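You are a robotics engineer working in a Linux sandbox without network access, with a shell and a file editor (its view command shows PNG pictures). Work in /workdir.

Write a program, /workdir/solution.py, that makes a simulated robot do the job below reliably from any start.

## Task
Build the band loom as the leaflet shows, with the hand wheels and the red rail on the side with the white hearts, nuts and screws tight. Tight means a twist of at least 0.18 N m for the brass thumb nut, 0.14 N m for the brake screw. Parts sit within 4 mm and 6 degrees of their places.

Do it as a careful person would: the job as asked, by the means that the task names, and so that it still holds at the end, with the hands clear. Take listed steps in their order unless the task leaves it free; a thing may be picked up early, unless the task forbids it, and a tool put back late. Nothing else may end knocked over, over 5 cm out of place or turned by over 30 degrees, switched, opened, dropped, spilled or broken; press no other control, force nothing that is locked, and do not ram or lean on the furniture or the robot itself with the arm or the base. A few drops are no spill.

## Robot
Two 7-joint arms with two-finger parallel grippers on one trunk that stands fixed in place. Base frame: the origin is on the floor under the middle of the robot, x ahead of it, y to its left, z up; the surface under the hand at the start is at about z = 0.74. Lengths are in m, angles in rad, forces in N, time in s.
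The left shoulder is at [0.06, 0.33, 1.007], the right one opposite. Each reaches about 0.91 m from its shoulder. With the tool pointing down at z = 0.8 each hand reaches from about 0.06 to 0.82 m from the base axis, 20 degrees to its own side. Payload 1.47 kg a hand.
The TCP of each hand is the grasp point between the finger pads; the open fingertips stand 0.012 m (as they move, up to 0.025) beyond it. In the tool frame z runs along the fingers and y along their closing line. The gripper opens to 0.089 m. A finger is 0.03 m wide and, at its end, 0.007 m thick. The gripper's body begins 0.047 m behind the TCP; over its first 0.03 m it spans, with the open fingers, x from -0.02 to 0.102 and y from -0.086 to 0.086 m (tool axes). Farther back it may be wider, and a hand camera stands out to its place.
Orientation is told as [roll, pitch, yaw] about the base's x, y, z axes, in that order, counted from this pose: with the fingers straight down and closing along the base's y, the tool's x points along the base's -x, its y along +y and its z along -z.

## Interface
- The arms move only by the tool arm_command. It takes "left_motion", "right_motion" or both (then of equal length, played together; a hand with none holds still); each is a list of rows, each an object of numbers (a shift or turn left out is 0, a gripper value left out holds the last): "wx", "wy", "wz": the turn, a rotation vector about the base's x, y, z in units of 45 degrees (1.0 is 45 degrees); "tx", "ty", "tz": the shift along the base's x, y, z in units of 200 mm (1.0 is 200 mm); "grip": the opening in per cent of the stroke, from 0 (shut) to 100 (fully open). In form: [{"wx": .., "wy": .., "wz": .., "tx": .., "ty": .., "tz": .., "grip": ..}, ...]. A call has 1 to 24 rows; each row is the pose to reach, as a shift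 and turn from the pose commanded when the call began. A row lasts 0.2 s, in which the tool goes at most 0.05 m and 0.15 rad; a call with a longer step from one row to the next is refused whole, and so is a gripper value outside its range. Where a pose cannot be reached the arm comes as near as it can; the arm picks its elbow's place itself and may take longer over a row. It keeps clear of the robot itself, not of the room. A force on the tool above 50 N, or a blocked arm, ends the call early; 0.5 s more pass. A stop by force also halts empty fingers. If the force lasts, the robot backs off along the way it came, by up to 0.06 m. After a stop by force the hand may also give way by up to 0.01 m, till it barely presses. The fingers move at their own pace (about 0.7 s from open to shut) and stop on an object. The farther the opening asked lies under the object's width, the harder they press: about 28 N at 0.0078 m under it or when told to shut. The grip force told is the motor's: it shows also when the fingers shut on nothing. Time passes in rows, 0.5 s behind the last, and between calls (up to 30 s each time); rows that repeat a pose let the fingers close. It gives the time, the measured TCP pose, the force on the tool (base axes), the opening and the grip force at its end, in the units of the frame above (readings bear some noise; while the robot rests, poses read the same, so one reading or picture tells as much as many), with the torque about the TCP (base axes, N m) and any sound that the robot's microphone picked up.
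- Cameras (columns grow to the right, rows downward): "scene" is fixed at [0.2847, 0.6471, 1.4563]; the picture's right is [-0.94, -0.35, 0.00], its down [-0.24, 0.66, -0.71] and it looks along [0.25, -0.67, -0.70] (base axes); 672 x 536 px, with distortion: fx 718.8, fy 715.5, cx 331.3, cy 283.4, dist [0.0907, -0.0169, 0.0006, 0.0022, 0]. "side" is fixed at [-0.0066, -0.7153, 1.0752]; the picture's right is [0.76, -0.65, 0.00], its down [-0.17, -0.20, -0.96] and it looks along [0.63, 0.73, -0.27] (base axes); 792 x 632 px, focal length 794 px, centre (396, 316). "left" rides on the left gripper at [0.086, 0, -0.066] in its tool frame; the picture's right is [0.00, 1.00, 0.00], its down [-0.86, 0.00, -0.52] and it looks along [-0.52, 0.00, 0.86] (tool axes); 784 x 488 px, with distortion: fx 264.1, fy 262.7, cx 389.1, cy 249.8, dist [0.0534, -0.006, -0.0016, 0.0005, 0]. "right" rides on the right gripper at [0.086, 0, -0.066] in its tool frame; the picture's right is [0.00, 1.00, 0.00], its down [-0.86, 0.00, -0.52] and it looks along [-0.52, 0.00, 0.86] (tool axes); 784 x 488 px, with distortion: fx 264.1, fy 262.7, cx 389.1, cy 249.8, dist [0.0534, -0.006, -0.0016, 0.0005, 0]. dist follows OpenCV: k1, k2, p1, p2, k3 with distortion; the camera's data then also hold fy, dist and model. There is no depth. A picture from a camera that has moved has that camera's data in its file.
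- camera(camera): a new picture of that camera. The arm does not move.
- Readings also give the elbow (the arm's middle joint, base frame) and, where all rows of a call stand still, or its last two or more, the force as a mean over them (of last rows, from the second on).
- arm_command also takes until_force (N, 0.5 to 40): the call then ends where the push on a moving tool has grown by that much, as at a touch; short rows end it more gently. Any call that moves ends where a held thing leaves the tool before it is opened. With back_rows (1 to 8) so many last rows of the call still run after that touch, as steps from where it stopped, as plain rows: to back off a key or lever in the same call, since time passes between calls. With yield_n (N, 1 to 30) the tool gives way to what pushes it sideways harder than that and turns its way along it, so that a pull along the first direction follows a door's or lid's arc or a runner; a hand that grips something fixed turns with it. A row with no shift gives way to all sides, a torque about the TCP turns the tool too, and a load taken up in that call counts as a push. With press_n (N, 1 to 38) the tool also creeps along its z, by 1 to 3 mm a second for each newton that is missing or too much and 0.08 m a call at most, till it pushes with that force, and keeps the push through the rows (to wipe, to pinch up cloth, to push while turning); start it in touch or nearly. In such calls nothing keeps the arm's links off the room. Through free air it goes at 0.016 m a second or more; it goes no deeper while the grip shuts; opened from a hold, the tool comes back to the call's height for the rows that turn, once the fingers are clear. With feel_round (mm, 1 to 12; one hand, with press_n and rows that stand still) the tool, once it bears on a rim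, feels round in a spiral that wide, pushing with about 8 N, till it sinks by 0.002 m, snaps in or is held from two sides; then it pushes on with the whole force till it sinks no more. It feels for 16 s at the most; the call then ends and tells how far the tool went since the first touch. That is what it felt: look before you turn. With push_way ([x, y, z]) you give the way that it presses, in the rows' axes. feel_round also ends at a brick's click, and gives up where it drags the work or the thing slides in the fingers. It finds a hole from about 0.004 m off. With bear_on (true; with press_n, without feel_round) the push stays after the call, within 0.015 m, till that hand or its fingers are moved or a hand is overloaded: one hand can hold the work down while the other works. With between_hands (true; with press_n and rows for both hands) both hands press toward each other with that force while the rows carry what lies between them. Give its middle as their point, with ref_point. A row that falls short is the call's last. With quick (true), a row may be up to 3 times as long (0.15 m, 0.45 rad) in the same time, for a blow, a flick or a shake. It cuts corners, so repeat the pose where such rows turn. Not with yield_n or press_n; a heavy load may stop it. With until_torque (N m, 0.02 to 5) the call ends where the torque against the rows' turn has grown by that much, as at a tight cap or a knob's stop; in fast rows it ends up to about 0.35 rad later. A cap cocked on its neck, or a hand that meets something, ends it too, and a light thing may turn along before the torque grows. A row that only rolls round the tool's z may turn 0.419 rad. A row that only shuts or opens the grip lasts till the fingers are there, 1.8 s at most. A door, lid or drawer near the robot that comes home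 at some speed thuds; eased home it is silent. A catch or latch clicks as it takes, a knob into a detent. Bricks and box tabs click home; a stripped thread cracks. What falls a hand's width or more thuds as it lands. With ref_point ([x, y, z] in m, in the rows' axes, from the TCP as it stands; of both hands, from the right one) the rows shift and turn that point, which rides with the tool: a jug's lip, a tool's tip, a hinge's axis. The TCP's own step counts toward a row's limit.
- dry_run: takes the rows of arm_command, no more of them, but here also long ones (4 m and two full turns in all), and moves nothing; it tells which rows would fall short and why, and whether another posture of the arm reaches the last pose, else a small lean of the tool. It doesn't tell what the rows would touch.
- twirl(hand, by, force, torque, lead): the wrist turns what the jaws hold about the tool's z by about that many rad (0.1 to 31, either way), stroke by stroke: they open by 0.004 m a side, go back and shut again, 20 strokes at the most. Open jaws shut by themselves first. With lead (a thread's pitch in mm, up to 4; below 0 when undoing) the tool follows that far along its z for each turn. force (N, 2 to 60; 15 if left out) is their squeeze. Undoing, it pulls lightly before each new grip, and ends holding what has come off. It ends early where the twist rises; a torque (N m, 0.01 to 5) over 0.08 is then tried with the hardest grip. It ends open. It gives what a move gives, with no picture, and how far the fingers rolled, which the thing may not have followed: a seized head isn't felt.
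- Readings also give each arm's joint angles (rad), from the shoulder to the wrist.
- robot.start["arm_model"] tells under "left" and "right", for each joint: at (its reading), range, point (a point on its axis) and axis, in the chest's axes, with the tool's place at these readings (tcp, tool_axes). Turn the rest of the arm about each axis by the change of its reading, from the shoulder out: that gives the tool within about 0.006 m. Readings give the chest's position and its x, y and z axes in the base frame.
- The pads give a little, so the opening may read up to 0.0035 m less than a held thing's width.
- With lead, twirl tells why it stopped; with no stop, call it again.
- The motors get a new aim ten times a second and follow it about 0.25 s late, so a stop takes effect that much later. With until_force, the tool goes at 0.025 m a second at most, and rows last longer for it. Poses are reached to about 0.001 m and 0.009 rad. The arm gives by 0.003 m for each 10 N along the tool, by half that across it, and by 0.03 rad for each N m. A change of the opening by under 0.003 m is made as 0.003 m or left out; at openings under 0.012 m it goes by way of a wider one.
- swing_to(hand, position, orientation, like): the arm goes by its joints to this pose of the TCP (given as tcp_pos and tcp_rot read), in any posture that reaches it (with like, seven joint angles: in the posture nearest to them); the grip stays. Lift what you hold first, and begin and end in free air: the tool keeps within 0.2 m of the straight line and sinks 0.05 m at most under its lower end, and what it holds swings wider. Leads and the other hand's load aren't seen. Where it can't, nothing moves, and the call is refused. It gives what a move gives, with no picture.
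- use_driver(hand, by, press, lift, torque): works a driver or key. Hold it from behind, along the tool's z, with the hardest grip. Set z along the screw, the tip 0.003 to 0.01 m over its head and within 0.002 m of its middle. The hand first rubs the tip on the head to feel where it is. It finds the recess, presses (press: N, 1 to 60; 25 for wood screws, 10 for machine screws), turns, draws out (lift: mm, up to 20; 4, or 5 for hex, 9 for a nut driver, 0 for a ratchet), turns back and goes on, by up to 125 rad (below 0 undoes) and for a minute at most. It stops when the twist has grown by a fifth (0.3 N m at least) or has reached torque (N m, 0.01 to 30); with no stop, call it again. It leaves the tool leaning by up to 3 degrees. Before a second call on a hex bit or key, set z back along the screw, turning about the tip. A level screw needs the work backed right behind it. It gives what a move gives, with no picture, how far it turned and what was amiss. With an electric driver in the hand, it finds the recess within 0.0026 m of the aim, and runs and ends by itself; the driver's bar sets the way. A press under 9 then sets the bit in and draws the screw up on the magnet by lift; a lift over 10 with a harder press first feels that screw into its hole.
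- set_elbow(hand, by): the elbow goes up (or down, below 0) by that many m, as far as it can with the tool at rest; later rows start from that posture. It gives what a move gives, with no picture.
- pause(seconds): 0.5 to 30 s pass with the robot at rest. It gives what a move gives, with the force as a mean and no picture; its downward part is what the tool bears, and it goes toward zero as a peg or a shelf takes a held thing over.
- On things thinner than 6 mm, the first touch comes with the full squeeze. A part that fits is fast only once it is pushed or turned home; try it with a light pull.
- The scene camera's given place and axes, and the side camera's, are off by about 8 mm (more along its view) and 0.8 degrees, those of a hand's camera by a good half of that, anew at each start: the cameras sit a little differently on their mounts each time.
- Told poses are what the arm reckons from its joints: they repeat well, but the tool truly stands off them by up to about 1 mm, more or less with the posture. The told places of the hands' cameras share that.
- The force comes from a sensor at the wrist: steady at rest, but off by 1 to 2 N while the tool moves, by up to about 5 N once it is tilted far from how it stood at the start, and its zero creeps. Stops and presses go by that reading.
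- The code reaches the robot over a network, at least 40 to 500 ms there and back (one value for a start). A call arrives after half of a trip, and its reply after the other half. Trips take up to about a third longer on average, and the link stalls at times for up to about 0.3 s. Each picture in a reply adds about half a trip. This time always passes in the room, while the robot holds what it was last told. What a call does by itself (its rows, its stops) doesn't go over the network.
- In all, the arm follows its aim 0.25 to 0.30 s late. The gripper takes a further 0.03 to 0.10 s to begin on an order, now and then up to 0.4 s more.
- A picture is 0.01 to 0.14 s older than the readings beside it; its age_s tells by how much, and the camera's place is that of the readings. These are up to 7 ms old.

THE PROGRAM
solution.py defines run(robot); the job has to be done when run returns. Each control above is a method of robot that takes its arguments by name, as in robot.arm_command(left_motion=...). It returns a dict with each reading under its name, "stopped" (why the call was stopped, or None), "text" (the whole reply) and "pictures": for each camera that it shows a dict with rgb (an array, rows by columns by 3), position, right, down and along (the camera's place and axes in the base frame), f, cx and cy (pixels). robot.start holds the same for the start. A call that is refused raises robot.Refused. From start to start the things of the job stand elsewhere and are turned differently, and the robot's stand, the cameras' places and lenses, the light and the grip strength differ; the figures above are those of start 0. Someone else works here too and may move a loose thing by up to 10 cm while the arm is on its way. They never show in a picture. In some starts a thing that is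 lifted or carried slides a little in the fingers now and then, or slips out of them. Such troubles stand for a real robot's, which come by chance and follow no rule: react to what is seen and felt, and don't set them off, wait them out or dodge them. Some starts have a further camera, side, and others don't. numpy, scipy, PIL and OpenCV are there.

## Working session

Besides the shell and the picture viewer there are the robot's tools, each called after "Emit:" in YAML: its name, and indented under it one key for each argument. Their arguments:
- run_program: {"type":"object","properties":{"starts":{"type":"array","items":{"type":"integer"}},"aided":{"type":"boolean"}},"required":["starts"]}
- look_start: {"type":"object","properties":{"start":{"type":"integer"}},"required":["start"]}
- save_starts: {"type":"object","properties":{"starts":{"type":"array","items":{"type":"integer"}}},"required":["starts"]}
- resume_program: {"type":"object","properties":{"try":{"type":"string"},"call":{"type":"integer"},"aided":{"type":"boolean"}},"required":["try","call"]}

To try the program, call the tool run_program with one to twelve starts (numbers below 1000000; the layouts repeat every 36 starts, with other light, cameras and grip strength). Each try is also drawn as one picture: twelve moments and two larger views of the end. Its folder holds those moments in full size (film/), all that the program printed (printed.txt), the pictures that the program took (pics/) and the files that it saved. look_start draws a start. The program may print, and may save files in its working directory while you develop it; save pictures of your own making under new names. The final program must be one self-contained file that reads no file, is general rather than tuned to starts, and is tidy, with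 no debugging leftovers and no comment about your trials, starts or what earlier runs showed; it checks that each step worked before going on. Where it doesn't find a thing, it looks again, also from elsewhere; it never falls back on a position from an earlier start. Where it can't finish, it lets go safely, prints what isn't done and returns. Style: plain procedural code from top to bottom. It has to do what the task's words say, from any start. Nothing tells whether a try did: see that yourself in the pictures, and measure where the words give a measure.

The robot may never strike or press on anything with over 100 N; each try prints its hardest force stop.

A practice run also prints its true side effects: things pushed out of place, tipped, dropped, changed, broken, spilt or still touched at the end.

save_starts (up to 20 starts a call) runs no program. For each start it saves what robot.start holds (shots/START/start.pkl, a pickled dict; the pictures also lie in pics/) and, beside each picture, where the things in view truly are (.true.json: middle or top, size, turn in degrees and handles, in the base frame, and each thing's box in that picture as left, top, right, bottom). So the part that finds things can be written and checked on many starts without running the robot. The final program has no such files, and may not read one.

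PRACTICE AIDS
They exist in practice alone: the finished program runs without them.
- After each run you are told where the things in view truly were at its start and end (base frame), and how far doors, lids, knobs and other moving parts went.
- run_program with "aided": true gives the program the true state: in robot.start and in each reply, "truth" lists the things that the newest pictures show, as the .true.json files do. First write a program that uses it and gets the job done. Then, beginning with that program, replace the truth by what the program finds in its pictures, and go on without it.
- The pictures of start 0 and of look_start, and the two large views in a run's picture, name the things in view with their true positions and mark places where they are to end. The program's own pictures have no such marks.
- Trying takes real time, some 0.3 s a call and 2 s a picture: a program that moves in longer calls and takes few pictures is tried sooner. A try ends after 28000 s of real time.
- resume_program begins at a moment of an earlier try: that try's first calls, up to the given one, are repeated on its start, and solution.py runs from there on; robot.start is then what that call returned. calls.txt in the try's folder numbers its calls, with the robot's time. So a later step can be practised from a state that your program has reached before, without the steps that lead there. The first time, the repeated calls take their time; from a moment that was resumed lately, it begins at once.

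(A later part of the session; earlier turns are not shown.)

```bash
cd /workdir; cat src/c_arm.py src/d_see.py
```

```text
# ---------------------------------------------------------------- the arms

def arm_poses(hand, joints):
    """Tool poses, joint places and joint axes for rows of joint angles."""
    arm = S["arms"][hand]
    R, t = np.tile(np.eye(3), (len(joints), 1, 1)), np.tile(S["chest"], (len(joints), 1))
    places, axes = [], []
    for axis, point, angle in zip(unit(np.array(arm["axis"])), np.array(arm["point"]), (joints - arm["at"]).T):
        places.append(R @ point + t)
        axes.append(R @ axis)
        K = np.cross(np.eye(3), axis)
        R = R @ (np.eye(3) + np.sin(angle)[:, None, None] * K + (1 - np.cos(angle))[:, None, None] * K @ K)
        t = places[-1] - R @ point
    return pose(R @ arm["tcp"] + t, R @ np.array(arm["tool_axes"]).T), np.stack(places, 1), np.stack(axes, 1)


def shoulder(hand):
    return S["chest"] + S["arms"][hand]["point"][0]


def solve_arm(hand, T):
    """Elbow-up joint angles that come nearest to each tool pose, and by how much they miss it."""
    sense = np.sign(S["arms"][hand]["axis"][0][2])
    wrist = T[:, :3, 3] - 0.15 * T[:, :3, 2] - shoulder(hand)
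    bearing = np.arctan2(wrist[:, 1], wrist[:, 0])
    joints = np.tile([0, 0.2, 0, 1.8, 0, 1.2, 0], (len(T), 1))
    joints[:, 0] = sense * bearing
    joints[:, 6] = sense * (bearing - np.arctan2(-T[:, 0, 1], T[:, 1, 1]) + np.pi)
    low, high = np.array([[-2.8, -1.2, 0, 0.68, -1.9, 0.25, -9], [2.8, 1.6, 0, 3.0, 1.9, 2.8, 9]])
    for _ in range(14):
        now, places, axes = arm_poses(hand, joints)
        error = np.c_[T[:, :3, 3] - now[:, :3, 3], 0.3 * rotvec(T[:, :3, :3] @ np.swapaxes(now[:, :3, :3], 1, 2))]
        J = np.concatenate([np.cross(axes, now[:, None, :3, 3] - places), 0.3 * axes], 2)
        pull = (J @ error[..., None])[..., 0]
        J[((joints <= low) & (pull <= 0)) | ((joints >= high) & (pull >= 0))] = 0
        step = (J @ np.linalg.solve(np.swapaxes(J, 1, 2) @ J + 2e-4 * np.eye(6), error[..., None]))[..., 0]
        joints = np.clip(joints + step / np.maximum(np.abs(step).max(1, keepdims=True) / 0.5, 1), low, high)
    joints[:, 6] = (joints[:, 6] + np.pi) % (2 * np.pi) - np.pi
    return joints, length(error)


def in_reach(hand, T):
    """Joint angles for tool poses, and which of them are reached with room to spare at the wrist."""
    joints, miss = solve_arm(hand, T)
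    return joints, (miss < 1 * MM) & (np.abs(joints[:, 6]) < 2.75)


def forearm_boxes(hand, joints):
    places = arm_poses(hand, joints)[1]
    along = places[:, 4] - places[:, 3]
    side = unit(np.cross(Z, along) + 1e-6)
    frames = pose(places[:, 3] + along / 2, np.stack([unit(along), side, np.cross(unit(along), side)], 2))
    return frames, np.c_[length(along) / 2 + 0.06, np.tile([0.085, 0.065], (len(joints), 1))]


def obstacles(without=()):
    """The boxes of all known things and of the robot's columns."""
    parts = [placed_boxes(S["models"][t["kind"]], t["pose"]) for t in S["things"]
             if t["kind"] != "mat" and t["pose"] is not None and not any(t is w for w in without)]
    parts += [placed_boxes(solid([(-75, 75, -75, 75, -270, 70)]), pose(shoulder(hand))) for hand in HANDS]
    return np.concatenate([p[0] for p in parts]), np.concatenate([p[1] for p in parts])


def floors():
    parts = [placed_boxes(solid([(-2000, 2000, -2000, 2000, -200, 0)]), pose(TABLE_Z * Z))]
    parts += [placed_boxes(S["models"]["mat"], t["pose"]) for t in every("mat")]
    return np.concatenate([p[0] for p in parts]), np.concatenate([p[1] for p in parts])


def hand_room(T, gap, around):
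    """The least free room of the hand at tool poses; the fingers may come closer to things than its body."""
    boxes = placed_boxes(hand_model(gap), T)
    spare = np.where(np.arange(boxes[0].shape[-3]) < 4, 0, 3 * MM)
    to_floor = gaps(boxes, floors()) - 2 * spare
    return np.minimum(gaps(boxes, around) - spare, np.where(to_floor > 1 * MM, 1, to_floor - 1 * MM)).min(-1)


def every(kind):
    return [t for t in S["things"] if t["kind"] == kind and t["pose"] is not None]


def tool_pose(hand):
    reading = S["reading"]
    return pose(reading[hand + "_tcp_pos"], Rotation.from_euler("xyz", reading[hand + "_tcp_rot"]).as_matrix()
                @ TOOL_AT_ZERO)


def finger_gap(hand):
    return S["reading"][hand + "_finger_gap"]


def command(control, **arguments):
    """Calls one of the robot's controls and keeps its readings."""
    reply = getattr(S["robot"], control)(**arguments)
    if "left_tcp_pos" in reply:
        S["reading"] = reply
    return reply


def rows_from(start, poses):
    steps = [step_between(start, T) / np.repeat([0.2, np.pi / 4], 3) for T in poses]
    return [dict(zip(("tx", "ty", "tz", "wx", "wy", "wz"), map(float, step))) for step in steps]


def move(hand, goals, gap=None, pace=1.0, rest=0, **options):
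    """Moves in straight lines through the goals; tells why the move was stopped, if it was."""
    path, last = [], S["aim"][hand]
    for goal in np.reshape(goals, (-1, 4, 4)):
        step = step_between(last, goal)
        n = int(max(length(step[:3]) / 0.048, length(step[3:]) / 0.145) / pace) + 1
        path += [nudged(last, step * (k + 1) / n) for k in range(n)]
        last = goal
    path += [last] * rest
    for first in range(0, len(path), 20):
        rows = rows_from(S["aim"][hand], path[first:first + 20])
        if gap is not None:
            rows = [dict(row, grip=float(np.clip(100 * gap / FULL_GAP, 0, 100))) for row in rows]
        stopped = command("arm_command", **{hand + "_motion": rows}, **options)["stopped"]
        S["aim"][hand] = path[first:first + 20][-1]
        miss = step_between(S["aim"][hand], tool_pose(hand))
        if stopped or length(miss[:3]) > 4 * MM or length(miss[3:]) > 0.03:
            S["aim"][hand] = tool_pose(hand)
            return stopped or "fell short"
    return None


def grip(hand, gap):
    move(hand, S["aim"][hand], gap=gap)


def natural_joints(hand):
    """The arm's joint angles with the elbow up, at the pose it has."""
    joints = solve_arm(hand, S["aim"][hand][None])[0][0]
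    joints[6] += 2 * np.pi * np.round((S["reading"][hand + "_joint angles"][6] - joints[6]) / (2 * np.pi))
    return joints


def swing(hand, T):
    """Goes to a pose in free air and takes up the elbow-up posture there."""
    command("swing_to", hand=hand, position=T[:3, 3].tolist(), like=solve_arm(hand, T[None])[0][0].tolist(),
            orientation=Rotation.from_matrix(T[:3, :3] @ TOOL_AT_ZERO).as_euler("xyz").tolist())
    S["aim"][hand] = T


def free_path(hand, goal, gap):
    """The lowest free path to the goal: up, across by the joints, and down."""
    start, held = S["aim"][hand], S["held"][hand]
    around = obstacles()
    first, last = natural_joints(hand), solve_arm(hand, goal[None])[0][0]
    best = (-1, None)
    for height in (0, 0.82, 0.85, 0.88, 0.91, 0.94, 0.97, 1.01, 1.06, 1.12):
        raised = np.array([shifted(T, Z * max(height - T[2, 3], 0)) for T in (start, goal)])
        knots = [first, *solve_arm(hand, raised)[0], last]
        knots[1][6] += 2 * np.pi * np.round((first[6] - knots[1][6]) / (2 * np.pi))
        knots[2][6] += 2 * np.pi * np.round((last[6] - knots[2][6]) / (2 * np.pi))
        legs = [a + (b - a) * np.linspace(0, 1, int(np.abs(b - a).max() / 0.025) + 2)[1:, None]
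                for a, b in zip(knots, knots[1:])]
        joints = np.vstack(legs)
        path = arm_poses(hand, joints)[0]
        room = np.minimum(hand_room(path, gap, around), gaps(forearm_boxes(hand, joints), around))
        room = np.minimum(room, gaps(placed_boxes(hand_model(gap), path), floors()).min(1))
        if held:
            boxes = placed_boxes(S["models"][held["kind"]], path @ held["in_hand"])
            room = np.minimum(room, np.minimum(gaps(boxes, around), gaps(boxes, floors())).min(1))
        from_ends = np.minimum(length(path[:, :2, 3] - start[:2, 3]), length(path[:, :2, 3] - goal[:2, 3]))
        need = np.clip(min(room[0], room[-1]) - 2 * MM + from_ends / 3, -1, 0.018)
        if (room - need).min() > best[0]:
            best = ((room - need).min(), path)
        if best[0] >= 0:
            break
    if best[0] < -8 * MM:
        raise Blocked("no free path")
    kept = [start]
    for T, following in zip(best[1], best[1][1:]):
        step = step_between(kept[-1], following)
        bend = unit(T[:3, 3] - kept[-1][:3, 3]) @ unit(following[:3, 3] - T[:3, 3])
        if length(step[:3]) > 0.047 or length(step[3:]) > 0.14 or (bend < 0.8 and length(step[:3]) > 0.015):
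            kept.append(T)
    return np.array(kept[1:] + [goal])


def park_pose(hand):
    side = np.sign(shoulder(hand)[1])
    return pose((0.33, side * 0.52, 1.06), turn(Z, 180 + side * 35) @ TOOL_AT_ZERO)


def travel(hand, goal, gap=None, rest=1):
    """Takes the hand to a pose through free air, with the other hand out of the way."""
    for other in HANDS:
        if other != hand and length(S["aim"][other][:3, 3] - park_pose(other)[:3, 3]) > 0.02:
            cross(other, park_pose(other), None, 0)
    cross(hand, goal, gap, rest)


def cross(hand, goal, gap, rest):
    for _ in range(2):
        sag = arm_poses(hand, natural_joints(hand)[None])[1][0, 3, 2] - S["reading"][hand + "_elbow"][2]
        if sag > 0.04:
            command("set_elbow", hand=hand, by=float(sag))
        path = free_path(hand, goal, max(finger_gap(hand), gap or 0))
        stopped = move(hand, path, gap=gap, rest=rest)
        if stopped != "fell short":
            break
    if stopped:
        raise (Blocked if stopped == "fell short" else Trouble)(f"the {hand} hand was stopped on its way: {stopped}")



# ---------------------------------------------------------------- pictures

def make_view(picture, hand, tool, gap):
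    """A picture freed of its distortion, with its edges and the part of it that the fingers leave free."""
    f, cx, cy = picture["f"], picture["cx"], picture["cy"]
    height, width = picture["rgb"].shape[:2]
    lens, ideal = (np.array([[f, 0, cx], [0, fy, cy], [0, 0, 1]]) for fy in (picture.get("fy", f), f))
    u, v = cv2.initUndistortRectifyMap(lens, np.array(picture.get("dist", np.zeros(5)), float), None, ideal,
                                       (width, height), cv2.CV_32FC1)
    rgb = cv2.GaussianBlur(cv2.remap(picture["rgb"].astype(np.float32), u, v, cv2.INTER_CUBIC), (0, 0), 0.6)
    axes = Rotation.from_matrix(np.array([picture["right"], picture["down"], picture["along"]]).T).as_matrix()
    view = dict(hand=hand, tool=tool, gap=gap, told=pose(picture["position"], axes), f=f, centre=np.array([cx, cy]),
                rgb=rgb, framed=(u > 3) & (u < width - 4) & (v > 3) & (v < height - 4))
    fingers = np.zeros((height, width), np.uint8)
    for box in finger_model(gap)["boxes"]:
        corners = project(view, apply(tool, list(itertools.product(*box.T))))[0]
        cv2.fillConvexPoly(fingers, cv2.convexHull(corners.astype(np.int32)), 1)
    view["free"] = view["framed"] & (cv2.dilate(fingers, np.ones((9, 9))) == 0)
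    dx, dy = (cv2.Sobel(rgb, cv2.CV_32F, *order) for order in ((1, 0), (0, 1)))
    heading = np.arctan2((2 * dx * dy).sum(2), (dx * dx - dy * dy).sum(2)) / 2 + np.pi / 2
    edges = cv2.Canny(dx.astype(np.int16), dy.astype(np.int16), 22, 40, L2gradient=True) > 0
    view["edges"] = np.where(edges & view["free"], (heading * 16 / np.pi).astype(int) % 16, -9).astype(np.int8)
    return view


def take_view(hand):
    picture = command("camera", camera=hand)["pictures"][hand]
    return make_view(picture, hand, tool_pose(hand), finger_gap(hand))


def camera(view):
    return view["told"] @ S["mount"][view["hand"]]


def project(view, points):
    """Pixels of points, and the points in the camera's frame."""
    local = apply(inverse(camera(view)), points)
    return local[..., :2] / np.maximum(local[..., 2:], 1e-3) * view["f"] + view["centre"], local


def at_pixels(image, uv):
    """The picture's values at pixels; those outside it read as its border."""
    height, width = image.shape[:2]
    return image[np.clip(uv[..., 1] + 0.5, 0, height - 1).astype(int), np.clip(uv[..., 0] + 0.5, 0, width - 1).astype(int)]


def colour_mask(view, colour):
    if colour not in view:
        hue, saturation, brightness = cv2.split(cv2.cvtColor(np.clip(view["rgb"], 0, 255) / 255, cv2.COLOR_RGB2HSV))
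        h0, h1, s0, s1, b0, b1 = COLOURS[colour]
        view[colour] = (((hue - h0) % 360 <= h1 - h0) & (saturation >= s0) & (saturation <= s1)
                        & (brightness >= b0) & (brightness <= b1))
    return view[colour]


def edge_distances(view, colour):
    """For 8 headings, the distance of each pixel to an edge that runs that way beside the colour."""
    edges = np.where(cv2.dilate(colour_mask(view, colour).astype(np.uint8), np.ones((5, 5))) > 0, view["edges"], -9)
    return np.array([cv2.distanceTransform(((edges < 0) | ((edges - 2 * k + 1) % 16 > 3)).astype(np.uint8),
                                           cv2.DIST_L2, 3) for k in range(8)])


def outline_match(model, poses, view, distances, slack):
    """For many poses: the share of the outline that is in the picture, and the share that lies near edges."""
    T = (inverse(camera(view)) @ poses).astype(np.float32)
    way = -unit(np.einsum("nij,ni->nj", T[:, :3, :3], T[:, :3, 3]))
    row = np.minimum(np.arccos(np.clip(way[:, 2], -1, 1)) * 12 / np.pi, 11).astype(int)
    column = (np.arctan2(way[:, 1], way[:, 0]) * 12 / np.pi + 12).astype(int) % 24
    turned = outline_table(model)[row * 24 + column].reshape(len(T), -1, 3) @ np.swapaxes(T[:, :3, :3], 1, 2)
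    points, tangents = turned[:, 0::2] + T[:, None, :3, 3], turned[:, 1::2]
    depth = np.maximum(points[..., 2], 1e-3)
    x, y = points[..., 0] / depth, points[..., 1] / depth
    heading = np.arctan2(tangents[..., 1] - y * tangents[..., 2], tangents[..., 0] - x * tangents[..., 2])
    height, width = view["free"].shape
    u = np.clip(x * view["f"] + np.float32(view["centre"][0] + 0.5), 0, width - 1).astype(np.int32)
    v = np.clip(y * view["f"] + np.float32(view["centre"][1] + 0.5), 0, height - 1).astype(np.int32)
    shown = view["free"][v, u]
    near = 1 - distances[(heading * (8 / np.pi) + 8).astype(np.int32) % 8, v, u] / (1.5 + slack * view["f"] / depth)
    return shown.mean(1), (shown * np.maximum(near, 0)).mean(1)


def unhidden(view, points, others):
    """Which points none of the other things hides."""
    eye, seen = camera(view)[:3, 3], np.ones(len(points), bool)
    sight = unit(points - eye)
    for other in others:
        model, back = S["models"][other["kind"]], inverse(other["pose"])
        close = np.flatnonzero(length(np.cross(sight, other["pose"][:3, 3] - eye)) < model["radius"])
        if len(close) and other["kind"] != "mat":
            seen[close] &= ~blocked(model, apply(back, points[close]), apply(back, eye), -0.4 * MM)
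    return seen


def shown_edges(model, T, view, others):
    """The model's edge points that a view shows, in the model's frame."""
    eye = camera(view)[:3, 3]
    edges = visible_edges(model, apply(inverse(T), eye))
    points, back = apply(T, edges[:, :3]), inverse(view["tool"])
    keep = at_pixels(view["framed"], project(view, points)[0])
    keep &= ~blocked(finger_model(view["gap"]), apply(back, points), apply(back, eye), 1 * MM)
    return edges[keep][unhidden(view, points[keep], others)]


def edge_misses(edges, T, view, radius):
    """How far across, in pixels, the nearest picture edge is from each model edge point, and how that changes."""
    points = apply(T, edges[:, :3])
    uv, local = project(view, points)
    along = unit(project(view, points + 0.2 * MM * edges[:, 3:] @ T[:3, :3].T)[0] - uv)
    across = along[:, ::-1] * [-1, 1]
    offsets = np.arange(-np.ceil(radius) - 1, np.ceil(radius) + 1.1, 0.5)
    grid = (uv[:, None, None] + across[:, None, None] * offsets[:, None]
            + along[:, None, None] * np.array([-1, 1])[:, None, None]).astype(np.float32).reshape(len(uv), -1, 2)
    strips = cv2.remap(view["rgb"], grid, None, cv2.INTER_CUBIC).reshape(len(uv), 2, -1, 3)
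    profile = strips.mean(1)
    slope = length(profile[:, 2:] - profile[:, :-2])
    before, peak, after = slope[:, :-2], slope[:, 1:-1], slope[:, 2:]
    straight = length(strips[:, 0, 2:-2] - strips[:, 1, 2:-2]) < peak + 3
    offsets = offsets[2:-2] + 0.25 * (before - after) / np.minimum(before - 2 * peak + after, -1e-6)
    merit = np.where((peak >= before) & (peak > after) & (peak > 4) & straight & (np.abs(offsets) < radius),
                     peak / (peak + 8) * np.exp(-(offsets / radius) ** 2), 0)
    best = np.arange(len(uv)), merit.argmax(1)
    pull = np.c_[across, -(across * local[:, :2]).sum(1) / local[:, 2]] * view["f"] / local[:, 2:]
    miss = np.where(merit[best] > 0, offsets[best], 0)
    weight = np.where(merit[best] > 0, peak[best] / (peak[best] + 8) / (1 + (3 * miss / radius) ** 2), 0)
    outward = pull @ camera(view)[:3, :3].T
    return dict(miss=miss, weight=weight, by_thing=np.c_[outward, np.cross(points - T[:3, 3], outward)],
                by_camera=-np.c_[pull, np.cross(local, pull)])


def fit_pose(kind, T, views, others=(), radii=(4, 3, 2, 1.5, 1.5), spread=(0.02, 0.02, 0.02, 0.5, 0.5, 0.5), axes=np.eye(3)):
    """Moves a model onto the edges in the views; spread tells how far it may shift and turn along the axes."""
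    model, start = S["models"][kind], T
    both = np.kron(np.eye(2), axes)
    prior = both @ np.diag(1 / np.square(spread)) @ both.T
    for k, radius in enumerate(radii):
        if k % 2 == 0:
            shown = [(view, shown_edges(model, T, view, others)) for view in views]
        H, g = prior.copy(), prior @ step_between(T, start)
        for view, edges in shown:
            if len(edges) > 5:
                e = edge_misses(edges, T, view, radius)
                H += e["by_thing"].T * e["weight"] @ e["by_thing"]
                g += e["by_thing"].T * e["weight"] @ e["miss"]
        T = nudged(T, np.linalg.solve(H, g))
    return T


def agreement(kind, T, views, others=()):
    """How well the views bear out a thing at a pose, from 0 to 1, and how many whole views of it they hold."""
    model, total, count = S["models"][kind], 0, 0
    for view in views:
        edges = shown_edges(model, T, view, others)
        if len(edges) > 5:
            e = edge_misses(edges, T, view, 2.5)
            share = len(edges) / len(visible_edges(model, apply(inverse(T), camera(view)[:3, 3])))
            body = apply(T, model["body"])
            uv = project(view, body)[0][unhidden(view, body, others)]
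            coloured = at_pixels(colour_mask(view, model["colour"]), uv)[at_pixels(view["free"], uv)]
            total += share * np.mean((e["weight"] > 0) * np.exp(-(e["miss"] / 1.2) ** 2)) * min(
                (coloured.sum() + 1) / (0.7 * len(coloured) + 1), 1)
            count += share
    return total / max(count, 1e-9), count
```

```bash
cd /workdir; cat src/e_find.py src/f_survey.py; cat dev/lib.py dev/rec.py dev/ev.py dev/t9.py solution.py
```

```text
# ---------------------------------------------------------------- finding things

def covers(kind, points, margin):
    """Which points lie over the mat or the base, grown by the margin."""
    over = np.zeros(len(points), bool)
    for thing in every(kind):
        reach = S["models"][kind]["boxes"][0, 1, :2] + margin
        over |= (np.abs(apply(inverse(thing["pose"]), points)[:, :2]) < reach).all(1)
    return over


def grounds(middle, reach, step, margin):
    """Grid points round a place, on each surface that may bear a thing there."""
    x, y = np.meshgrid(*(np.arange(-r, r + step, step) for r in np.broadcast_to(reach, 2)))
    points = np.c_[x.ravel() + middle[0], y.ravel() + middle[1], np.zeros(x.size)]
    off_base = ~covers("base", points, -margin)
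    return np.vstack([points[off_base & ~covers("mat", points, -margin)] + TABLE_Z * Z,
                      points[off_base & covers("mat", points, margin)] + MAT_Z * Z,
                      points[covers("base", points, margin)] + BASE_Z * Z])


def ground_under(point):
    return BASE_Z if covers("base", point[None], 0)[0] else MAT_Z if covers("mat", point[None], 0)[0] else TABLE_Z


def orientations(model, step, leaning):
    """The orientations in which a thing may lie, or else lean."""
    ups = model["rests"]
    if leaning:
        slopes = [a for a in np.arange(0, 360, 22.5) if a % 90 or model["round"]]
        ups = [turn(axis, a) @ up for axis, up in ((Y, Z), (X, Z))[:2 - model["round"]] for a in slopes]
    headings = turn(Z, np.arange(0, 360, 180 / np.ceil(min(model["size"] / step * 1.2, 45))))
    R = np.concatenate([headings @ turn_onto(up, Z) for up in ups])
    return R[distinct(model, R, 3 if len(headings) > 40 else 7)]


def guesses(kind, views, middle, reach, thorough):
    """Poses at which a thing of this kind may be near a place, the likeliest first."""
    model = S["models"][kind]
    step = np.clip(model["size"] / 14, 2.5 * MM, 8 * MM)
    distances = [edge_distances(view, model["colour"]) for view in views]
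    thickness = np.sort(model["high"] - model["low"])[1]
    likely = [(d.min(0), cv2.dilate(colour_mask(view, model["colour"]).astype(np.uint8), np.ones((7, 7))) > 0)
              for view, d in zip(views, distances)]
    ground = grounds(middle, reach, step, min(model["size"] / 3, 0.03))
    choices = [(ground, orientations(model, step, False))]
    if thorough:
        choices.append((ground, orientations(model, step, True)))
    elif model["size"] < 0.05:
        brink = covers("mat", ground, 0.02) & ~covers("mat", ground, -0.01)
        choices.append((ground[brink], orientations(model, step, True)))
    poses = []
    for points, R in choices:
        heights = np.round(lowest(model, R), 3)
        for height in np.unique(heights):
            seeds, votes = points + height * Z, np.zeros((2, len(points)))
            for view, (near, coloured) in zip(views, likely):
                uv, local = project(view, seeds)
                free = at_pixels(view["free"], uv)
                votes += [free, free & at_pixels(coloured, uv)
                          & (at_pixels(near, uv) * local[:, 2] / view["f"] < thickness / 2 + step)]
            seeds = seeds[(votes[1] >= min(len(views), 2)) & (votes[1] >= 0.6 * votes[0])]
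            poses.append(pose(seeds[:, None], R[heights == height]).reshape(-1, 4, 4).astype(np.float32))
    poses = np.concatenate(poses)
    tally = np.zeros((len(poses), 2))
    for view, distance in zip(views, distances):
        framed = np.flatnonzero(at_pixels(view["framed"], project(view, poses[:, :3, 3])[0]))
        for first in range(0, len(framed), 4000):
            some = framed[first:first + 4000]
            tally[some] += np.transpose(outline_match(model, poses[some], view, distance, step))
        keep = tally[:, 1] > 0.4 * tally[:, 0] - 0.1
        poses, tally = poses[keep], tally[keep]
    return poses[np.argsort(-tally[:, 1] / (tally[:, 0] + 0.6))[:20000]].astype(float)


def laid_flat(model, T):
    """The pose in which the thing rests on the surface under it, if it nearly does."""
    ups = (model["flips"] @ model["rests"].T).transpose(0, 2, 1).reshape(-1, 3)
    up = T[2, :3]
    if model["round"]:
        ups = np.c_[np.outer(length(ups[:, :2]), unit(up[:2])), ups[:, 2]]
    rest = ups[np.argmax(ups @ up)]
    if rest @ up < 0.96:
        return None
    R = turn_onto(T[:3, :3] @ rest, Z) @ T[:3, :3]
    return pose([*T[:2, 3], ground_under(T[:3, 3]) + lowest(model, R)], R)


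def settle(kind, T, views, others):
    """Fits a thing as it lies flat and as it leans; gives the merit and the pose of the more credible fit."""
    model = S["models"][kind]
    free = fit_pose(kind, T, views, others, (5, 4, 3, 2))
    hovering = np.abs(free[2, 3] - lowest(model, free[:3, :3]) - np.array([TABLE_Z, MAT_Z, BASE_Z])).min()
    fits = [(merit(kind, free, views, others) - np.clip(0.02 + 15 * hovering, 0.05, 0.12), free)]
    flat = laid_flat(model, free)
    flat = laid_flat(model, T) if flat is None else flat
    if flat is not None:
        flat = fit_pose(kind, flat, views, others, (3, 2), (0.02, 0.02, 1e-5, 1e-4, 1e-4, 0.5))
        flat = fit_pose(kind, flat, views, others, (2, 1.5), (0.02, 0.02, 1e-4, 1e-4, 1e-4, 0.5))
        fits.append((merit(kind, flat, views, others), flat))
    return max(fits, key=lambda fit: fit[0])


def look_alikes(model, T):
    """The other poses in which the thing would fill the same room."""
    extent, middle = model["high"] - model["low"], (model["high"] + model["low"]) / 2
    R = Rotation.create_group("O").as_matrix()
    R = np.concatenate([[np.eye(3)], R[np.abs(np.abs(R) @ extent - extent).max(1) < 5 * MM]])
    return [T @ pose(middle - r @ middle, r) for r in R[distinct(model, R, 10)][1:]]


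def overlaps(kind, T, others):
    body = apply(T, S["models"][kind]["body"])
    return any(inside(S["models"][t["kind"]], apply(inverse(t["pose"]), body)).mean() > 0.25 for t in others)


def nearest_views(views, point, count):
    """The views that show a point from nearest by."""
    showing = [view for view in views if at_pixels(view["free"], project(view, point)[0])]
    return sorted(showing, key=lambda view: length(project(view, point)[1]))[:count]


def candidates(kind, views, poses, places, others):
    """The best fitting thing of this kind at each of the likeliest places."""
    model, found = S["models"][kind], []
    while len(poses) and len(found) < places:
        here = length(poses[:, :3, 3] - poses[0, :3, 3]) < min(0.25 * model["size"], 0.03)
        tries, poses = poses[here][:300], poses[~here]
        if overlaps(kind, tries[0], others):
            continue
        near = nearest_views(views, tries[0, :3, 3], 7)
        fits = [settle(kind, T, near, others) for T in tries[distinct(model, tries[:, :3, :3], 25)[:3]]]
        score, T = max(fits, key=lambda fit: fit[0])
        if score > 0.3:
            fits += [settle(kind, other, near, others) for other in look_alikes(model, T)]
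            score, T = max(fits, key=lambda fit: fit[0])
        found.append(dict(kind=kind, pose=T, merit=score))
        if score > 0.5:
            poses = poses[~inside(model, apply(inverse(T), poses[:, :3, 3]))]
    return found


def merit(kind, T, views, others):
    score, count = agreement(kind, T, views, others)
    return score * count / (count + 0.25)


def known(without=()):
    return [t for t in S["things"] if t["pose"] is not None and not any(t is w for w in without)]


def find(things, views, middle, reach, least=0.42, thorough=False):
    """Gives these things the best fitting poses near a place; those that don't show are left without one."""
    for thing in things:
        thing["pose"] = None
    kinds = [thing["kind"] for thing in things]
    found = [c for kind in sorted(set(kinds))
             for c in candidates(kind, views, guesses(kind, views, middle, reach, thorough), len(kinds) + 3, known())]
    for c in sorted(found, key=lambda c: -c["merit"]):
        waiting = [t for t in things if t["kind"] == c["kind"] and t["pose"] is None]
        if waiting and c["merit"] > least and not overlaps(c["kind"], c["pose"], known()):
            waiting[0].update(c)
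    return all(thing["pose"] is not None for thing in things)


def look(hand, target, count, distance=0.26):
    """Takes pictures of a place from sides that differ as much as the arm allows."""
    ray = CAMERA_AXES @ unit(np.array([0, -0.3, 1]))
    downward = turn(Y, np.degrees(np.arcsin(-ray[0]))) @ TOOL_AT_ZERO
    leans = [np.eye(3)] + [turn(turn(Z, a) @ X, b) for a in range(0, 360, 30) for b in (18, 33, 48)]
    R = (np.array(leans)[:, None] @ turn(Z, np.arange(0, 360, 30)) @ downward).reshape(-1, 3, 3)
    R = R[R[:, 2, 2] < -0.7]
    tools, rays = pose(target - R @ (CAMERA_AT + distance * ray), R), R @ ray
    joints, usable = in_reach(hand, tools)
    around = obstacles()
    usable &= (hand_room(tools, FULL_GAP, around) > 0.015) & (gaps(forearm_boxes(hand, joints), around) > 0.015)
    for other in known():
        if length(other["pose"][:3, 3] - target) > 0.03 and other["kind"] not in ("mat", "base"):
            back = inverse(other["pose"])
            usable &= ~blocked(S["models"][other["kind"]], apply(back, target - distance * rays), apply(back, target), 0)
    views, fresh = [], np.full(len(R), 2.0)
    while len(views) < count and usable.any():
        effort = np.abs(joints - natural_joints(hand)).max(1)
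        k = np.argmax(np.where(usable, fresh - 0.2 * effort - 2 * np.abs(rays[:, 2] + 0.92) - R[:, 2, 2], -9))
        usable[k] = False
        try:
            travel(hand, tools[k], FULL_GAP)
        except Blocked:
            continue
        views.append(take_view(hand))
        apart = np.arccos(np.clip((np.einsum("nij,ij->n", R, R[k]) - 1) / 2, -1, 1))
        fresh = np.minimum(fresh, np.minimum(length(rays - rays[k]) / 0.6, 1) + np.minimum(apart / 1.4, 1))
    return views


def calibrate(views, radii):
    """Finds how the cameras truly sit on their mounts, together with the pose of the base."""
    base, model = every("base")[0], S["models"]["base"]
    prior = np.diag(1 / np.square([1, 1, 1e-6, 1e-6, 1e-6, 1] + 2 * ([0.001] * 3 + [0.001] * 3)))
    for radius in radii:
        offsets = [step_between(S["mount"][hand], np.eye(4)) for hand in HANDS]
        H, g = prior.copy(), prior @ np.concatenate([np.zeros(6), *offsets])
        for view in views:
            edges = shown_edges(model, base["pose"], view, known([base]))
            edges = edges[np.abs(edges[:, 2]) < 1e-4]
            if len(edges) > 30:
                e = edge_misses(edges, base["pose"], view, radius)
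                J = np.hstack([e["by_thing"]] + [e["by_camera"] * (view["hand"] == hand) for hand in HANDS])
                H, g = H + J.T * e["weight"] @ J, g + J.T * e["weight"] @ e["miss"]
        steps = np.linalg.solve(H, g).reshape(3, 6)
        base["pose"] = nudged(base["pose"], steps[0])
        for hand, step in zip(HANDS, steps[1:]):
            S["mount"][hand] = S["mount"][hand] @ nudged(np.eye(4), step)
    return min(agreement("base", base["pose"], [v for v in views if v["hand"] == hand])[0] for hand in HANDS)


# ---------------------------------------------------------------- the first look round

def set_up(robot):
    start = robot.start
    S.update(robot=robot, reading=start, arms=start["arm_model"], chest=np.array(start["chest position"]), things=[],
             held=dict.fromkeys(HANDS), mount={hand: np.eye(4) for hand in HANDS},
             models={kind: make_model(shape) for kind, shape in SHAPES.items()})
    S["aim"] = {hand: tool_pose(hand) for hand in HANDS}
    for hand in HANDS:
        move(hand, shifted(S["aim"][hand], Z * (1.1 - S["aim"][hand][2, 3])), gap=FULL_GAP)
    for hand in HANDS:
        swing(hand, park_pose(hand))


def add(*kinds):
    things = [dict(kind=kind, pose=None) for kind in kinds]
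    S["things"] += things
    return things


def levelled(T, height):
    return pose([*T[:2, 3], height], turn(Z, np.degrees(np.arctan2(T[1, 0], T[0, 0]))))


def on_base(x, y, z=0):
    """A point given in mm from the middle of the base's top, with the hearts toward -x."""
    return apply(every("base")[0]["pose"], np.array([x, y, z]) * MM)


def find_base():
    """Finds the base and the leaflet from high above, and turns the base's frame by the hearts."""
    base, leaflet = add("base", "leaflet")
    views = []
    for hand, y in (("left", 0.05), ("left", 0.2), ("right", -0.15)):
        views += look(hand, np.array([0.58, y, MAT_Z]), 3, 0.43)
        if find([base], views[::-1], (0.55, 0), (0.35, 0.4), 0.15) and find([leaflet], views, (0.8, 0), 0.3, 0.15):
            break
    else:
        raise Trouble("the base or the leaflet was not found")
    base["pose"] = levelled(base["pose"], BASE_Z)
    whiteness = [sum(at_pixels(view["rgb"], project(view, on_base(x, y))[0]).min()
                     for y in (-55, 55) for view in nearest_views(views, on_base(0, 0), 3)) for x in (-69, 69)]
    if whiteness[1] > whiteness[0]:
        base["pose"] = base["pose"] @ pose(R=turn(Z, 180))
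    return views


def find_mat(views):
    """The mat is the green patch round the base."""
    x, y = np.meshgrid(np.arange(-500, 500, 4), np.arange(-700, 700, 4))
    points = apply(every("base")[0]["pose"], np.stack([x, y, np.full(x.shape, -22)], 2) * MM)
    votes = np.zeros(x.shape)
    for view in views:
        uv = project(view, points)[0]
        votes += at_pixels(view["free"], uv) * (at_pixels(colour_mask(view, "green"), uv) - 0.4)
    green = cv2.morphologyEx((votes > 0.5).astype(np.uint8), cv2.MORPH_OPEN, np.ones((3, 3)))
    patch = max(cv2.findContours(green, cv2.RETR_EXTERNAL, cv2.CHAIN_APPROX_NONE)[0], key=cv2.contourArea)
    corners = cv2.boxPoints(cv2.minAreaRect(points[patch[:, 0, 1], patch[:, 0, 0], :2].astype(np.float32)))
    short = min(corners[1] - corners[0], corners[2] - corners[1], key=length)
    guess = pose([*corners.mean(0), MAT_Z], turn(Z, np.degrees(np.arctan2(short[1], short[0]))))
    fitted = fit_pose("mat", guess, views, known(), (8, 6, 4, 3, 2), (0.02, 0.02, 1e-5, 1e-5, 1e-5, 0.1))
    add("mat")[0]["pose"] = fitted


def look_round():
    """Takes pictures of the whole work place with both hands, and calibrates their cameras on the base."""
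    views = find_base()
    middle = on_base(0, 0)
    for hand, places in (("left", [(-0.08, 0.27), (0.16, 0.27)]), ("right", [(-0.1, -0.3), (0.1, -0.3)])):
        of_base = look(hand, middle, 4)
        for _ in range(3):
            if calibrate(hand, of_base) > 0.6:
                break
            S["mount"][hand] = np.eye(4)
            of_base += look(hand, middle, 2, 0.22)
        else:
            raise Trouble(f"the {hand} camera could not be calibrated")
        views += of_base
        for x, y in places:
            views += look(hand, middle + [x, y, 0], 2)
    return views


def find_parts(views):
    middle, reach = on_base(60, 0), (0.31, 0.47)
    find_mat(views)
    for kinds in (["warp beam", "cloth beam"], ["cradle"] * 2, ["screw block", "heddle stand"], ["heddle"],
                  ["red rail", "blue rail"], ["notched post"] * 4 + ["grooved post"] * 2, ["nut"] * 2, ["washer"] * 2,
                  ["screw"] * 2):
        find(add(*kinds), views, middle, reach)
"""dev: load the src modules into one namespace"""
import glob,sys,pickle,time,numpy as np,cv2
sys.path.insert(0,'/workdir/dev')
for _f in sorted(glob.glob('/workdir/src/*.py')):
    exec(compile(open(_f).read(),_f,'exec'),globals())
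from viz import sheet
np.set_printoptions(precision=4,suppress=True,linewidth=170)
def offline(start=0):
    st=pickle.load(open(f'/workdir/shots/{start}/start.pkl','rb'))
    S.update(reading=st,arms=st['arm_model'],chest=np.array(st['chest position']),things=[],held={h:None for h in HANDS},mount={h:np.eye(4) for h in HANDS})
    if 'models' not in S: S['models']={k:make_model(v) for k,v in SHAPES.items()}
    S['aim']={h:tool_pose(h) for h in HANDS}
    return st
def old_views(path,he=None):
    out=[]
    for p in pickle.load(open(path,'rb')):
        h=p['cam']
        if h not in HANDS: continue
        S['reading']=p['reading']
        if he is not None:
            e=np.load(he); S['mount'][h]=pose(e[3:],Rotation.from_rotvec(e[:3]).as_matrix().T)
        out.append(make_view(p,h,tool_pose(h),finger_gap(h)))
    return out
def overlay(view,things,sc=1,crop=None,others=(),size=None,pad=15):
    im=np.clip(view['rgb'],0,255).astype(np.uint8); lo=np.zeros(2,int)
    H,W=im.shape[:2]
    if crop is not None:
        m=S['models'][crop['kind']]; uv=project(view,apply(crop['pose'],m['edges'][:,:3]))[0]
        lo=np.clip(uv.min(0)-pad,0,[W-10,H-10]).astype(int); hi=np.clip(uv.max(0)+pad,lo+10,[W,H]).astype(int)
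        im=im[lo[1]:hi[1],lo[0]:hi[0]]
        if size: sc=size/max(im.shape[:2])
    im=np.ascontiguousarray(cv2.resize(im,None,fx=sc,fy=sc,interpolation=cv2.INTER_CUBIC))
    for t in things:
        if t['pose'] is None: continue
        e=shown_edges(S['models'][t['kind']],t['pose'],view,[o for o in others if o is not t and o['pose'] is not None])
        if not len(e): continue
        for q in (project(view,apply(t['pose'],e[:,:3]))[0]-lo+0.5)*sc-0.5:
            cv2.circle(im,(int(round(q[0])),int(round(q[1]))),1 if sc>1.1 else 0,(255,0,255),-1)
    return im
def desc(T):
    return f"{(T[:3,3]*1000).round(1).tolist()} yaw {np.degrees(np.arctan2(T[1,0],T[0,0])):.1f} tilt {np.degrees(np.arccos(np.clip(T[2,2],-1,1))):.1f}"
def load(run):
    d=pickle.load(open(glob.glob(f'/workdir/runs/{run}*/rec.pkl')[0],'rb')); S['mount']=d['mount']; S['things']=d['things']; return d
def rview(r):
    p=dict(r['picture']); p['rgb']=cv2.imdecode(p['rgb'],1); return make_view(p,r['hand'],r['tool'],r['gap'])
from truth import truth
NAMES={'wooden washer':'washer','brake rail':'red rail','plain rail':'blue rail','rigid heddle':'heddle','brass thumb nut':'nut','brake screw':'screw'}
def true_list(s): return [dict(t,kind=NAMES.get(t['name'],t['name'])) for t in truth(s%36)]
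SURV=['007_start0','007_start5']+[f'008_start{s}' for s in (2,3,6,8,9,12,16,19,21,30)]
def load(run):
    d=pickle.load(open(f'/workdir/runs/{run}/rec.pkl','rb')); S['mount']=d['mount']; S['things']=d['things']; return d
"""dev: logging and recording around the src modules"""
import lib,pickle,time,traceback,numpy as np,cv2
from lib import S,desc
T0=time.time(); REC=[]
def log(*a):
    with open('log.txt','a') as f: print(f"[{time.time()-T0:5.0f} {S['reading']['time'] if 'reading' in S else 0:6.1f}]",*a,file=f)
lib.log=log
_cmd=lib.command; NC=[0]
def command(control,**k):
    r=_cmd(control,**k); NC[0]+=1
    if control=='camera':
        h=k['camera']; p=dict(r['pictures'][h]); p['rgb']=cv2.imencode('.png',p['rgb'])[1]
        REC.append(dict(picture=p,hand=h,tool=lib.tool_pose(h),gap=lib.finger_gap(h),truth=r.get('truth'),call=NC[0],mount=S['mount'][h].copy(),things=[dict(kind=t['kind'],pose=t['pose']) for t in S['things']],held=S['held'][h] and dict(kind=S['held'][h]['kind'],in_hand=S['held'][h]['in_hand'])))
        log(f'#{NC[0]} picture {len(REC)-1}',h)
    elif control=='dry_run': log(f'#{NC[0]} dry',r['text'][:200])
    else:
        h=k.get('hand') or ('left' if 'left_motion' in k else 'right')
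        o={a:b for a,b in k.items() if a not in('hand','left_motion','right_motion','position','orientation','like')}
        log(f"#{NC[0]} {control[:5]} {h[0]} n={len(k.get(h+'_motion',[]))} {o or ''} p={np.round(np.array(r[h+'_tcp_pos'])*1000,1).tolist()} r={np.round(np.degrees(r[h+'_tcp_rot'])).astype(int).tolist()} F={r[h+'_contact_force']} gap={r[h+'_finger_gap']*1000:.1f}/{r[h+'_grasp_force']} ez={r[h+'_elbow'][2]:.2f} q3,5,7={np.round(r[h+'_joint angles'],1)[[2,4,6]].tolist()} {r['stopped'] or ''}")
        if control!='arm_command' and control!='swing_to' or o.get('feel_round') or 'short' in r['text'] or 'sound' in r['text']: log('    ',[l for l in r['text'].split('\n') if not l.startswith(('left_','right_','chest','time'))])
    return r
lib.command=command
def save(name='rec.pkl'):
    pickle.dump(dict(rec=REC,things=S['things'],mount=S['mount'],start_truth=S['robot'].start.get('truth')),open(name,'wb'))
from lib import *
import lib
offline()
def compare(s,things,tag=''):
    T=true_list(s); out=[]; lo={}
    for t in things:
        if t['pose'] is None: out.append('MISSING '+t['kind']); continue
        lo[t['kind']]=min(lo.get(t['kind'],1),t.get('merit',1))
        c=[q for q in T if q['kind']==t['kind']]
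        if not c:
            if t['kind'] in('cradle','screw block','heddle stand'):
                rel=apply(inverse(every('base')[0]['pose']),t['pose'][:3,3])*1000
                if min(length(rel-e) for e in([10,-225,-4],[10,-295,-4],[-100,-385,-10],[50,-385,-13]))>3 or t['pose'][2,2]<.999: out.append(f"{t['kind']} {rel.round()} {desc(t['pose'])}")
            continue
        p=apply(t['pose'],[0,0,-.0078 if 'beam' in t['kind'] else 0]); q=min(c,key=lambda q:length(p-q['centre'])); d=length(p-q['centre'])*1000
        tilt=np.degrees(np.arccos(np.clip(t['pose'][2,2],-1,1)))
        if t['kind'] in('washer','grooved post'): tilt=min(tilt,180-tilt)
        yaw=np.degrees(np.arctan2(t['pose'][1,0],t['pose'][0,0])); dy=0
        if q['tilt']<10 and not S['models'][t['kind']]['round']:
            if t['kind']=='grooved post': dy=(np.degrees(np.arctan2(-t['pose'][0,1],t['pose'][1,1]))-q['yaw']+180)%360-180
            else: dy=(yaw-q['yaw']+90)%180-90
        if t['kind']=='screw' and d>15: out.append(f"screw2 {desc(t['pose'])} m{t['merit']:.2f}"); continue
        if d>3 or abs(tilt-q['tilt'])>4 or abs(dy)>3: out.append(f"{t['kind']} d{d:.1f} tilt {tilt:.0f}/{q['tilt']} dy{dy:.0f} m{t['merit']:.2f} at {q['centre']}")
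    print(s,tag,' '.join(f"{k[:4]}{v*100:.0f}" for k,v in lo.items() if k not in('mat','base','leaflet')),*['\n     '+o for o in out],flush=True)
if __name__=='__main__':
  for run in [SURV[int(a)] for a in sys.argv[1:]]:
    d=load(run); s=int(run.split('start')[1]); V=[rview(r) for r in d['rec']]; S['things']=S['things'][:2]
    t0=time.time(); find_parts(V); compare(s,S['things'],f'{time.time()-t0:.0f}s')
    pickle.dump(S['things'],open(f'/workdir/runs/{run}/found.pkl','wb'))
from lib import *
offline()
for run in SURV:
    d=load(run); s=int(run.split('start')[1]); V=[rview(r) for r in d['rec']]
    w=[t for t in true_list(s) if t['kind']=='warp beam'][0]; B=pose([w['centre'][0]-.002,w['centre'][1]+.225,.77])
    S['mount']={h:np.eye(4) for h in HANDS}; S['things']=S['things'][:2]; S['things'][0]['pose']=nudged(B,[.004,-.003,0,0,0,.008])
    q=calibrate(V,(14,12,10,8,6,4,3,3,2,2,1.5)); st=step_between(B,S['things'][0]['pose'])
    print(s,round(q,2),(st[:2]*1000).round(1),np.degrees(st[5]).round(2),*[ (step_between(np.eye(4),S['mount'][h])*1000).round(1) for h in HANDS])
    if s in(3,8):
      for i,v in enumerate(V):
        T=fit_pose('base',B,[v],radii=(8,6,4,3,2,1.5,1.5),spread=(1,1,1,1e-5,1e-5,1)); st=step_between(B,T)
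        print('   ',i,v['hand'][0],(st[:3]*1000).round(1),np.degrees(st[5]).round(2),np.round(agreement('base',S['things'][0]['pose'],[v]),2))
    d['mount']=S['mount']; d['things']=S['things']; pickle.dump(d,open(f'/workdir/runs/{run}/rec.pkl','wb'))
import sys; sys.path.insert(0,'/workdir/dev')
import lib,rec,traceback
from lib import *
def run(robot):
    try:
        set_up(robot); views=look_round(); find_mat(views)
        for t in S['things']: rec.log(t['kind'],desc(t['pose']),t.get('merit'))
        for h in HANDS: rec.log(h,step_between(np.eye(4),S['mount'][h])*1000)
    except Exception: print(traceback.format_exc()); rec.log(traceback.format_exc())
    rec.save()
```

View /workdir/start0/pics/000_scene.png

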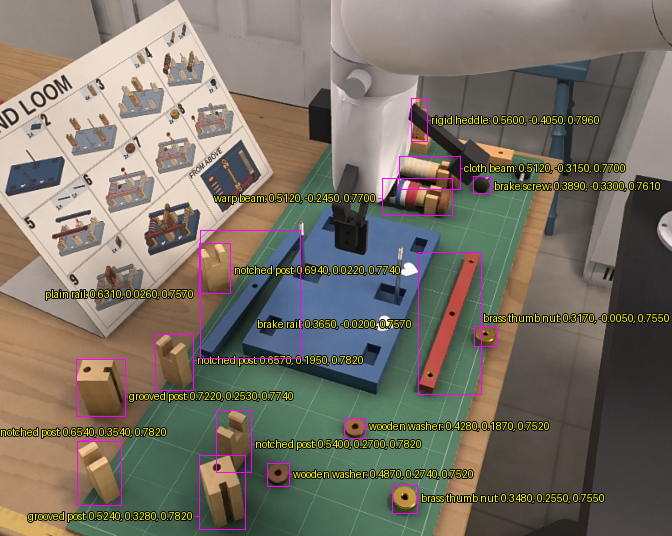

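```bash
cd /workdir; ls pics runs runs/008_start3 shots | head -120; cat dev/truth.py dev/viz.py; cd dev; OMP_NUM_THREADS=1 python3 t9.py
```

```text
pics:
a.png
b.png
leaf_scene.png
leaf_side.png
m0.png
m1.png
m2.png
m3.png
m4.png
m5.png

runs:
003_start0
004_start0
005_start0
006_start9
007_start0
007_start5
008_start12
008_start16
008_start19
008_start2
008_start21
008_start3
008_start30
008_start6
008_start8
008_start9

runs/008_start3:
calls.txt
film
film.png
found.pkl
log.txt
pics
printed.txt
rec.pkl
solution.py

shots:
0
1
10
11
12
13
14
15
16
17
18
19
2
20
21
22
23
24
25
26
27
28
29
3
30
31
32
33
34
35
36
37
4
5
6
7
72
73
8
9
import json,glob,pickle
def truth(s):
    T={}
    for f in glob.glob(f'/workdir/shots/{s}/pics/*.true.json'):
        for t in json.load(open(f))['things']:
            T[(t['name'],tuple(t['centre']))]=t
    return [T[k] for k in sorted(T)]
import cv2,numpy as np,pickle
def sheet(ims,path,cols=3,scale=1.0,labels=None):
    ims=[cv2.resize(np.ascontiguousarray(i),None,fx=scale,fy=scale,interpolation=cv2.INTER_CUBIC if scale>1 else cv2.INTER_AREA) for i in ims]
    h=max(i.shape[0] for i in ims); w=max(i.shape[1] for i in ims)
    rows=(len(ims)+cols-1)//cols
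    W=np.zeros((rows*h,cols*w,3),np.uint8)
    for k,i in enumerate(ims):
        if i.ndim==2: i=np.dstack([i]*3)
        i=np.ascontiguousarray(np.clip(i,0,255).astype(np.uint8))
        cv2.putText(i,str(labels[k] if labels else k),(4,16),0,0.55,(255,255,0),1)
        W[k//cols*h:k//cols*h+i.shape[0],k%cols*w:k%cols*w+i.shape[1]]=i
    cv2.imwrite(path,W[...,::-1])
0 0.48 [ 1.8 -1.7] -0.16 [-0.4 -2.3 -2.7  3.7 -2.8  0.1] [-1.6  2.3  4.1 -2.7 -6.2  0.3]
5 0.59 [-0.5 -0.3] 0.03 [ 1.2  2.2  0.1  0.6 -3.9 -3.6] [ 2.1 -4.6 10.8 -0.4  6.3 -4.4]
2 0.73 [-0.7 -0. ] 0.07 [-2.6  0.1  5.6 -0.2  0.4 -5.5] [ 1.7  5.3  8.4 -1.8 -0.4 -1.1]
3 0.62 [ 0.4 -0.9] -0.03 [ 2.6  4.1  3.1 -3.6 -1.1  7.4] [ 4.8  0.3  6.1 -1.1 -2.4 15. ]
    0 l [ 1.2 -1.2 -0.4] 0.05 [0.71 1.  ]
    1 l [ 0.8 -1.1 -0.1] 0.03 [0.8  0.99]
    2 l [ 1.2 -1.2  0.8] 0.06 [0.63 1.  ]
    3 l [ 0.4 -0.8  0.6] 0.09 [0.82 0.86]
    4 l [ 0.5 -1.3  0.3] 0.07 [0.78 0.95]
    5 l [ 1.4 -1.2  1.6] 0.07 [0.39 0.84]
    6 l [ 0.1 -0.6  0.3] 0.02 [0.81 0.96]
    7 l [ 0.5 -0.   1.7] -0.1 [0.77 0.79]
    8 l [ 1.2 -0.5  1.2] 0.02 [0.59 0.26]
    9 l [ 1.3 -0.5  0.6] 0.01 [0.71 0.91]
    10 l [ 0.1 -0.8 -0.3] 0.02 [0.88 0.38]
    11 r [ 0.3 -0.2  0.5] 0.02 [0.71 0.92]
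    12 r [-0.4  0.4  0.5] -0.05 [0.52 0.85]
    13 r [ 0.2 -2.  -0.4] -0.08 [0.62 0.86]
    14 r [-0.5 -1.5 -2.8] -0.04 [0.5  0.99]
    15 r [-0.  -1.   0.5] 0.06 [0.78 0.7 ]
    16 r [-0.2 -1.9 -2.4] 0.03 [0.23 0.19]
    17 r [-0.2 -2.3 -0.1] -0.13 [0.69 0.97]
    18 r [-0.4 -0.4 -0.5] -0.08 [0.74 0.3 ]
6 0.67 [-0.8 -0. ] 0.09 [ 0.7 -1.5  3.9  0.  -2.2  0.7] [ 1.6  2.7  4.8 -5.2  5.5 -4.9]
8 0.6 [ 0.9 -0.3] -0.18 [ 2.9 -1.9 -8.5 -4.6  3.2 -0.5] [ 0.8 -1.3  0.8 -1.6 -1.8  4. ]
    0 l [ 1.5  0.2 -0.3] -0.07 [0.75 1.  ]
    1 l [ 1.1 -0.3 -0.4] -0.15 [0.86 0.92]
    2 l [ 1.2 -0.3  0.3] -0.14 [0.84 0.97]
    3 l [ 0.9 -0.1 -0. ] -0.14 [0.85 0.88]
    4 l [ 0.9 -0.2  0. ] -0.08 [0.86 0.96]
    5 l [ 1.4 -0.7  0.6] -0.1 [0.67 0.88]
    6 l [ 0.9 -0.1 -0.1] -0.19 [0.87 1.  ]
    7 l [ 0.9 -0.4  0.5] -0.14 [0.85 0.7 ]
    8 l [ 0.7 -0.1  0.1] -0.18 [0.84 0.8 ]
    9 l [ 0.9  0.3 -0.2] -0.13 [0.81 0.69]
    10 l [ 0.8  0.3 -0.1] -0.16 [0.81 0.67]
    11 r [-1.5  0.4 -0.1] -0.1 [0.33 0.93]
    12 r [-2.5 -1.1 -0.7] -0.1 [0.24 0.88]
    13 r [ 0.3  0.  -0. ] -0.01 [0.69 0.85]
    14 r [ 1.  -0.7 -0. ] -0.22 [0.84 0.98]
    15 r [ 1.2 -0.8 -0.7] -0.3 [0.69 0.65]
    16 r [-0.6 -2.8  0.7] -0.27 [0.71 0.9 ]
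    17 r [ 0.5 -3.   2.9] -0.18 [0.71 0.7 ]
    18 r [0.7 0.4 0.1] -0.26 [0.72 0.38]
9 0.74 [0.7 0.1] -0.0 [ 1.7 -3.  -0.3  2.8 -2.1  2.6] [-0.5  2.1  2.4  2.9 -1.9 -0.1]
12 0.74 [ 0.5 -0.3] 0.01 [-2.3 -1.1 -4.2  1.   0.6  0.9] [ 0.2 -1.3  0.7  0.4  2.4 -5.1]
16 0.71 [-0.8 -0.5] 0.02 [-1.3 -6.3  5.   1.8  0.5  2. ] [-5.4  5.1 -7.3  4.3  0.2 -1.4]
19 0.72 [1.5 0.1] -0.09 [ 1.6 -6.3  2.  -1.6  6.2  1.3] [-3.9 -2.3  2.6  2.5 -0.9 -4.6]
21 0.64 [-0.5 -0.8] -0.02 [ 2.3  1.1  7.7  0.8 -5.7  8.1] [ 0.2  1.8  7.4 -1.3  2.3 -2.2]
30 0.53 [-0.6 -0.7] 0.11 [-1.4 -1.8 -3.7 -3.1  3.6 -2. ] [  0.7   2.5  -0.9   9.2  -0.8 -10.3]
```

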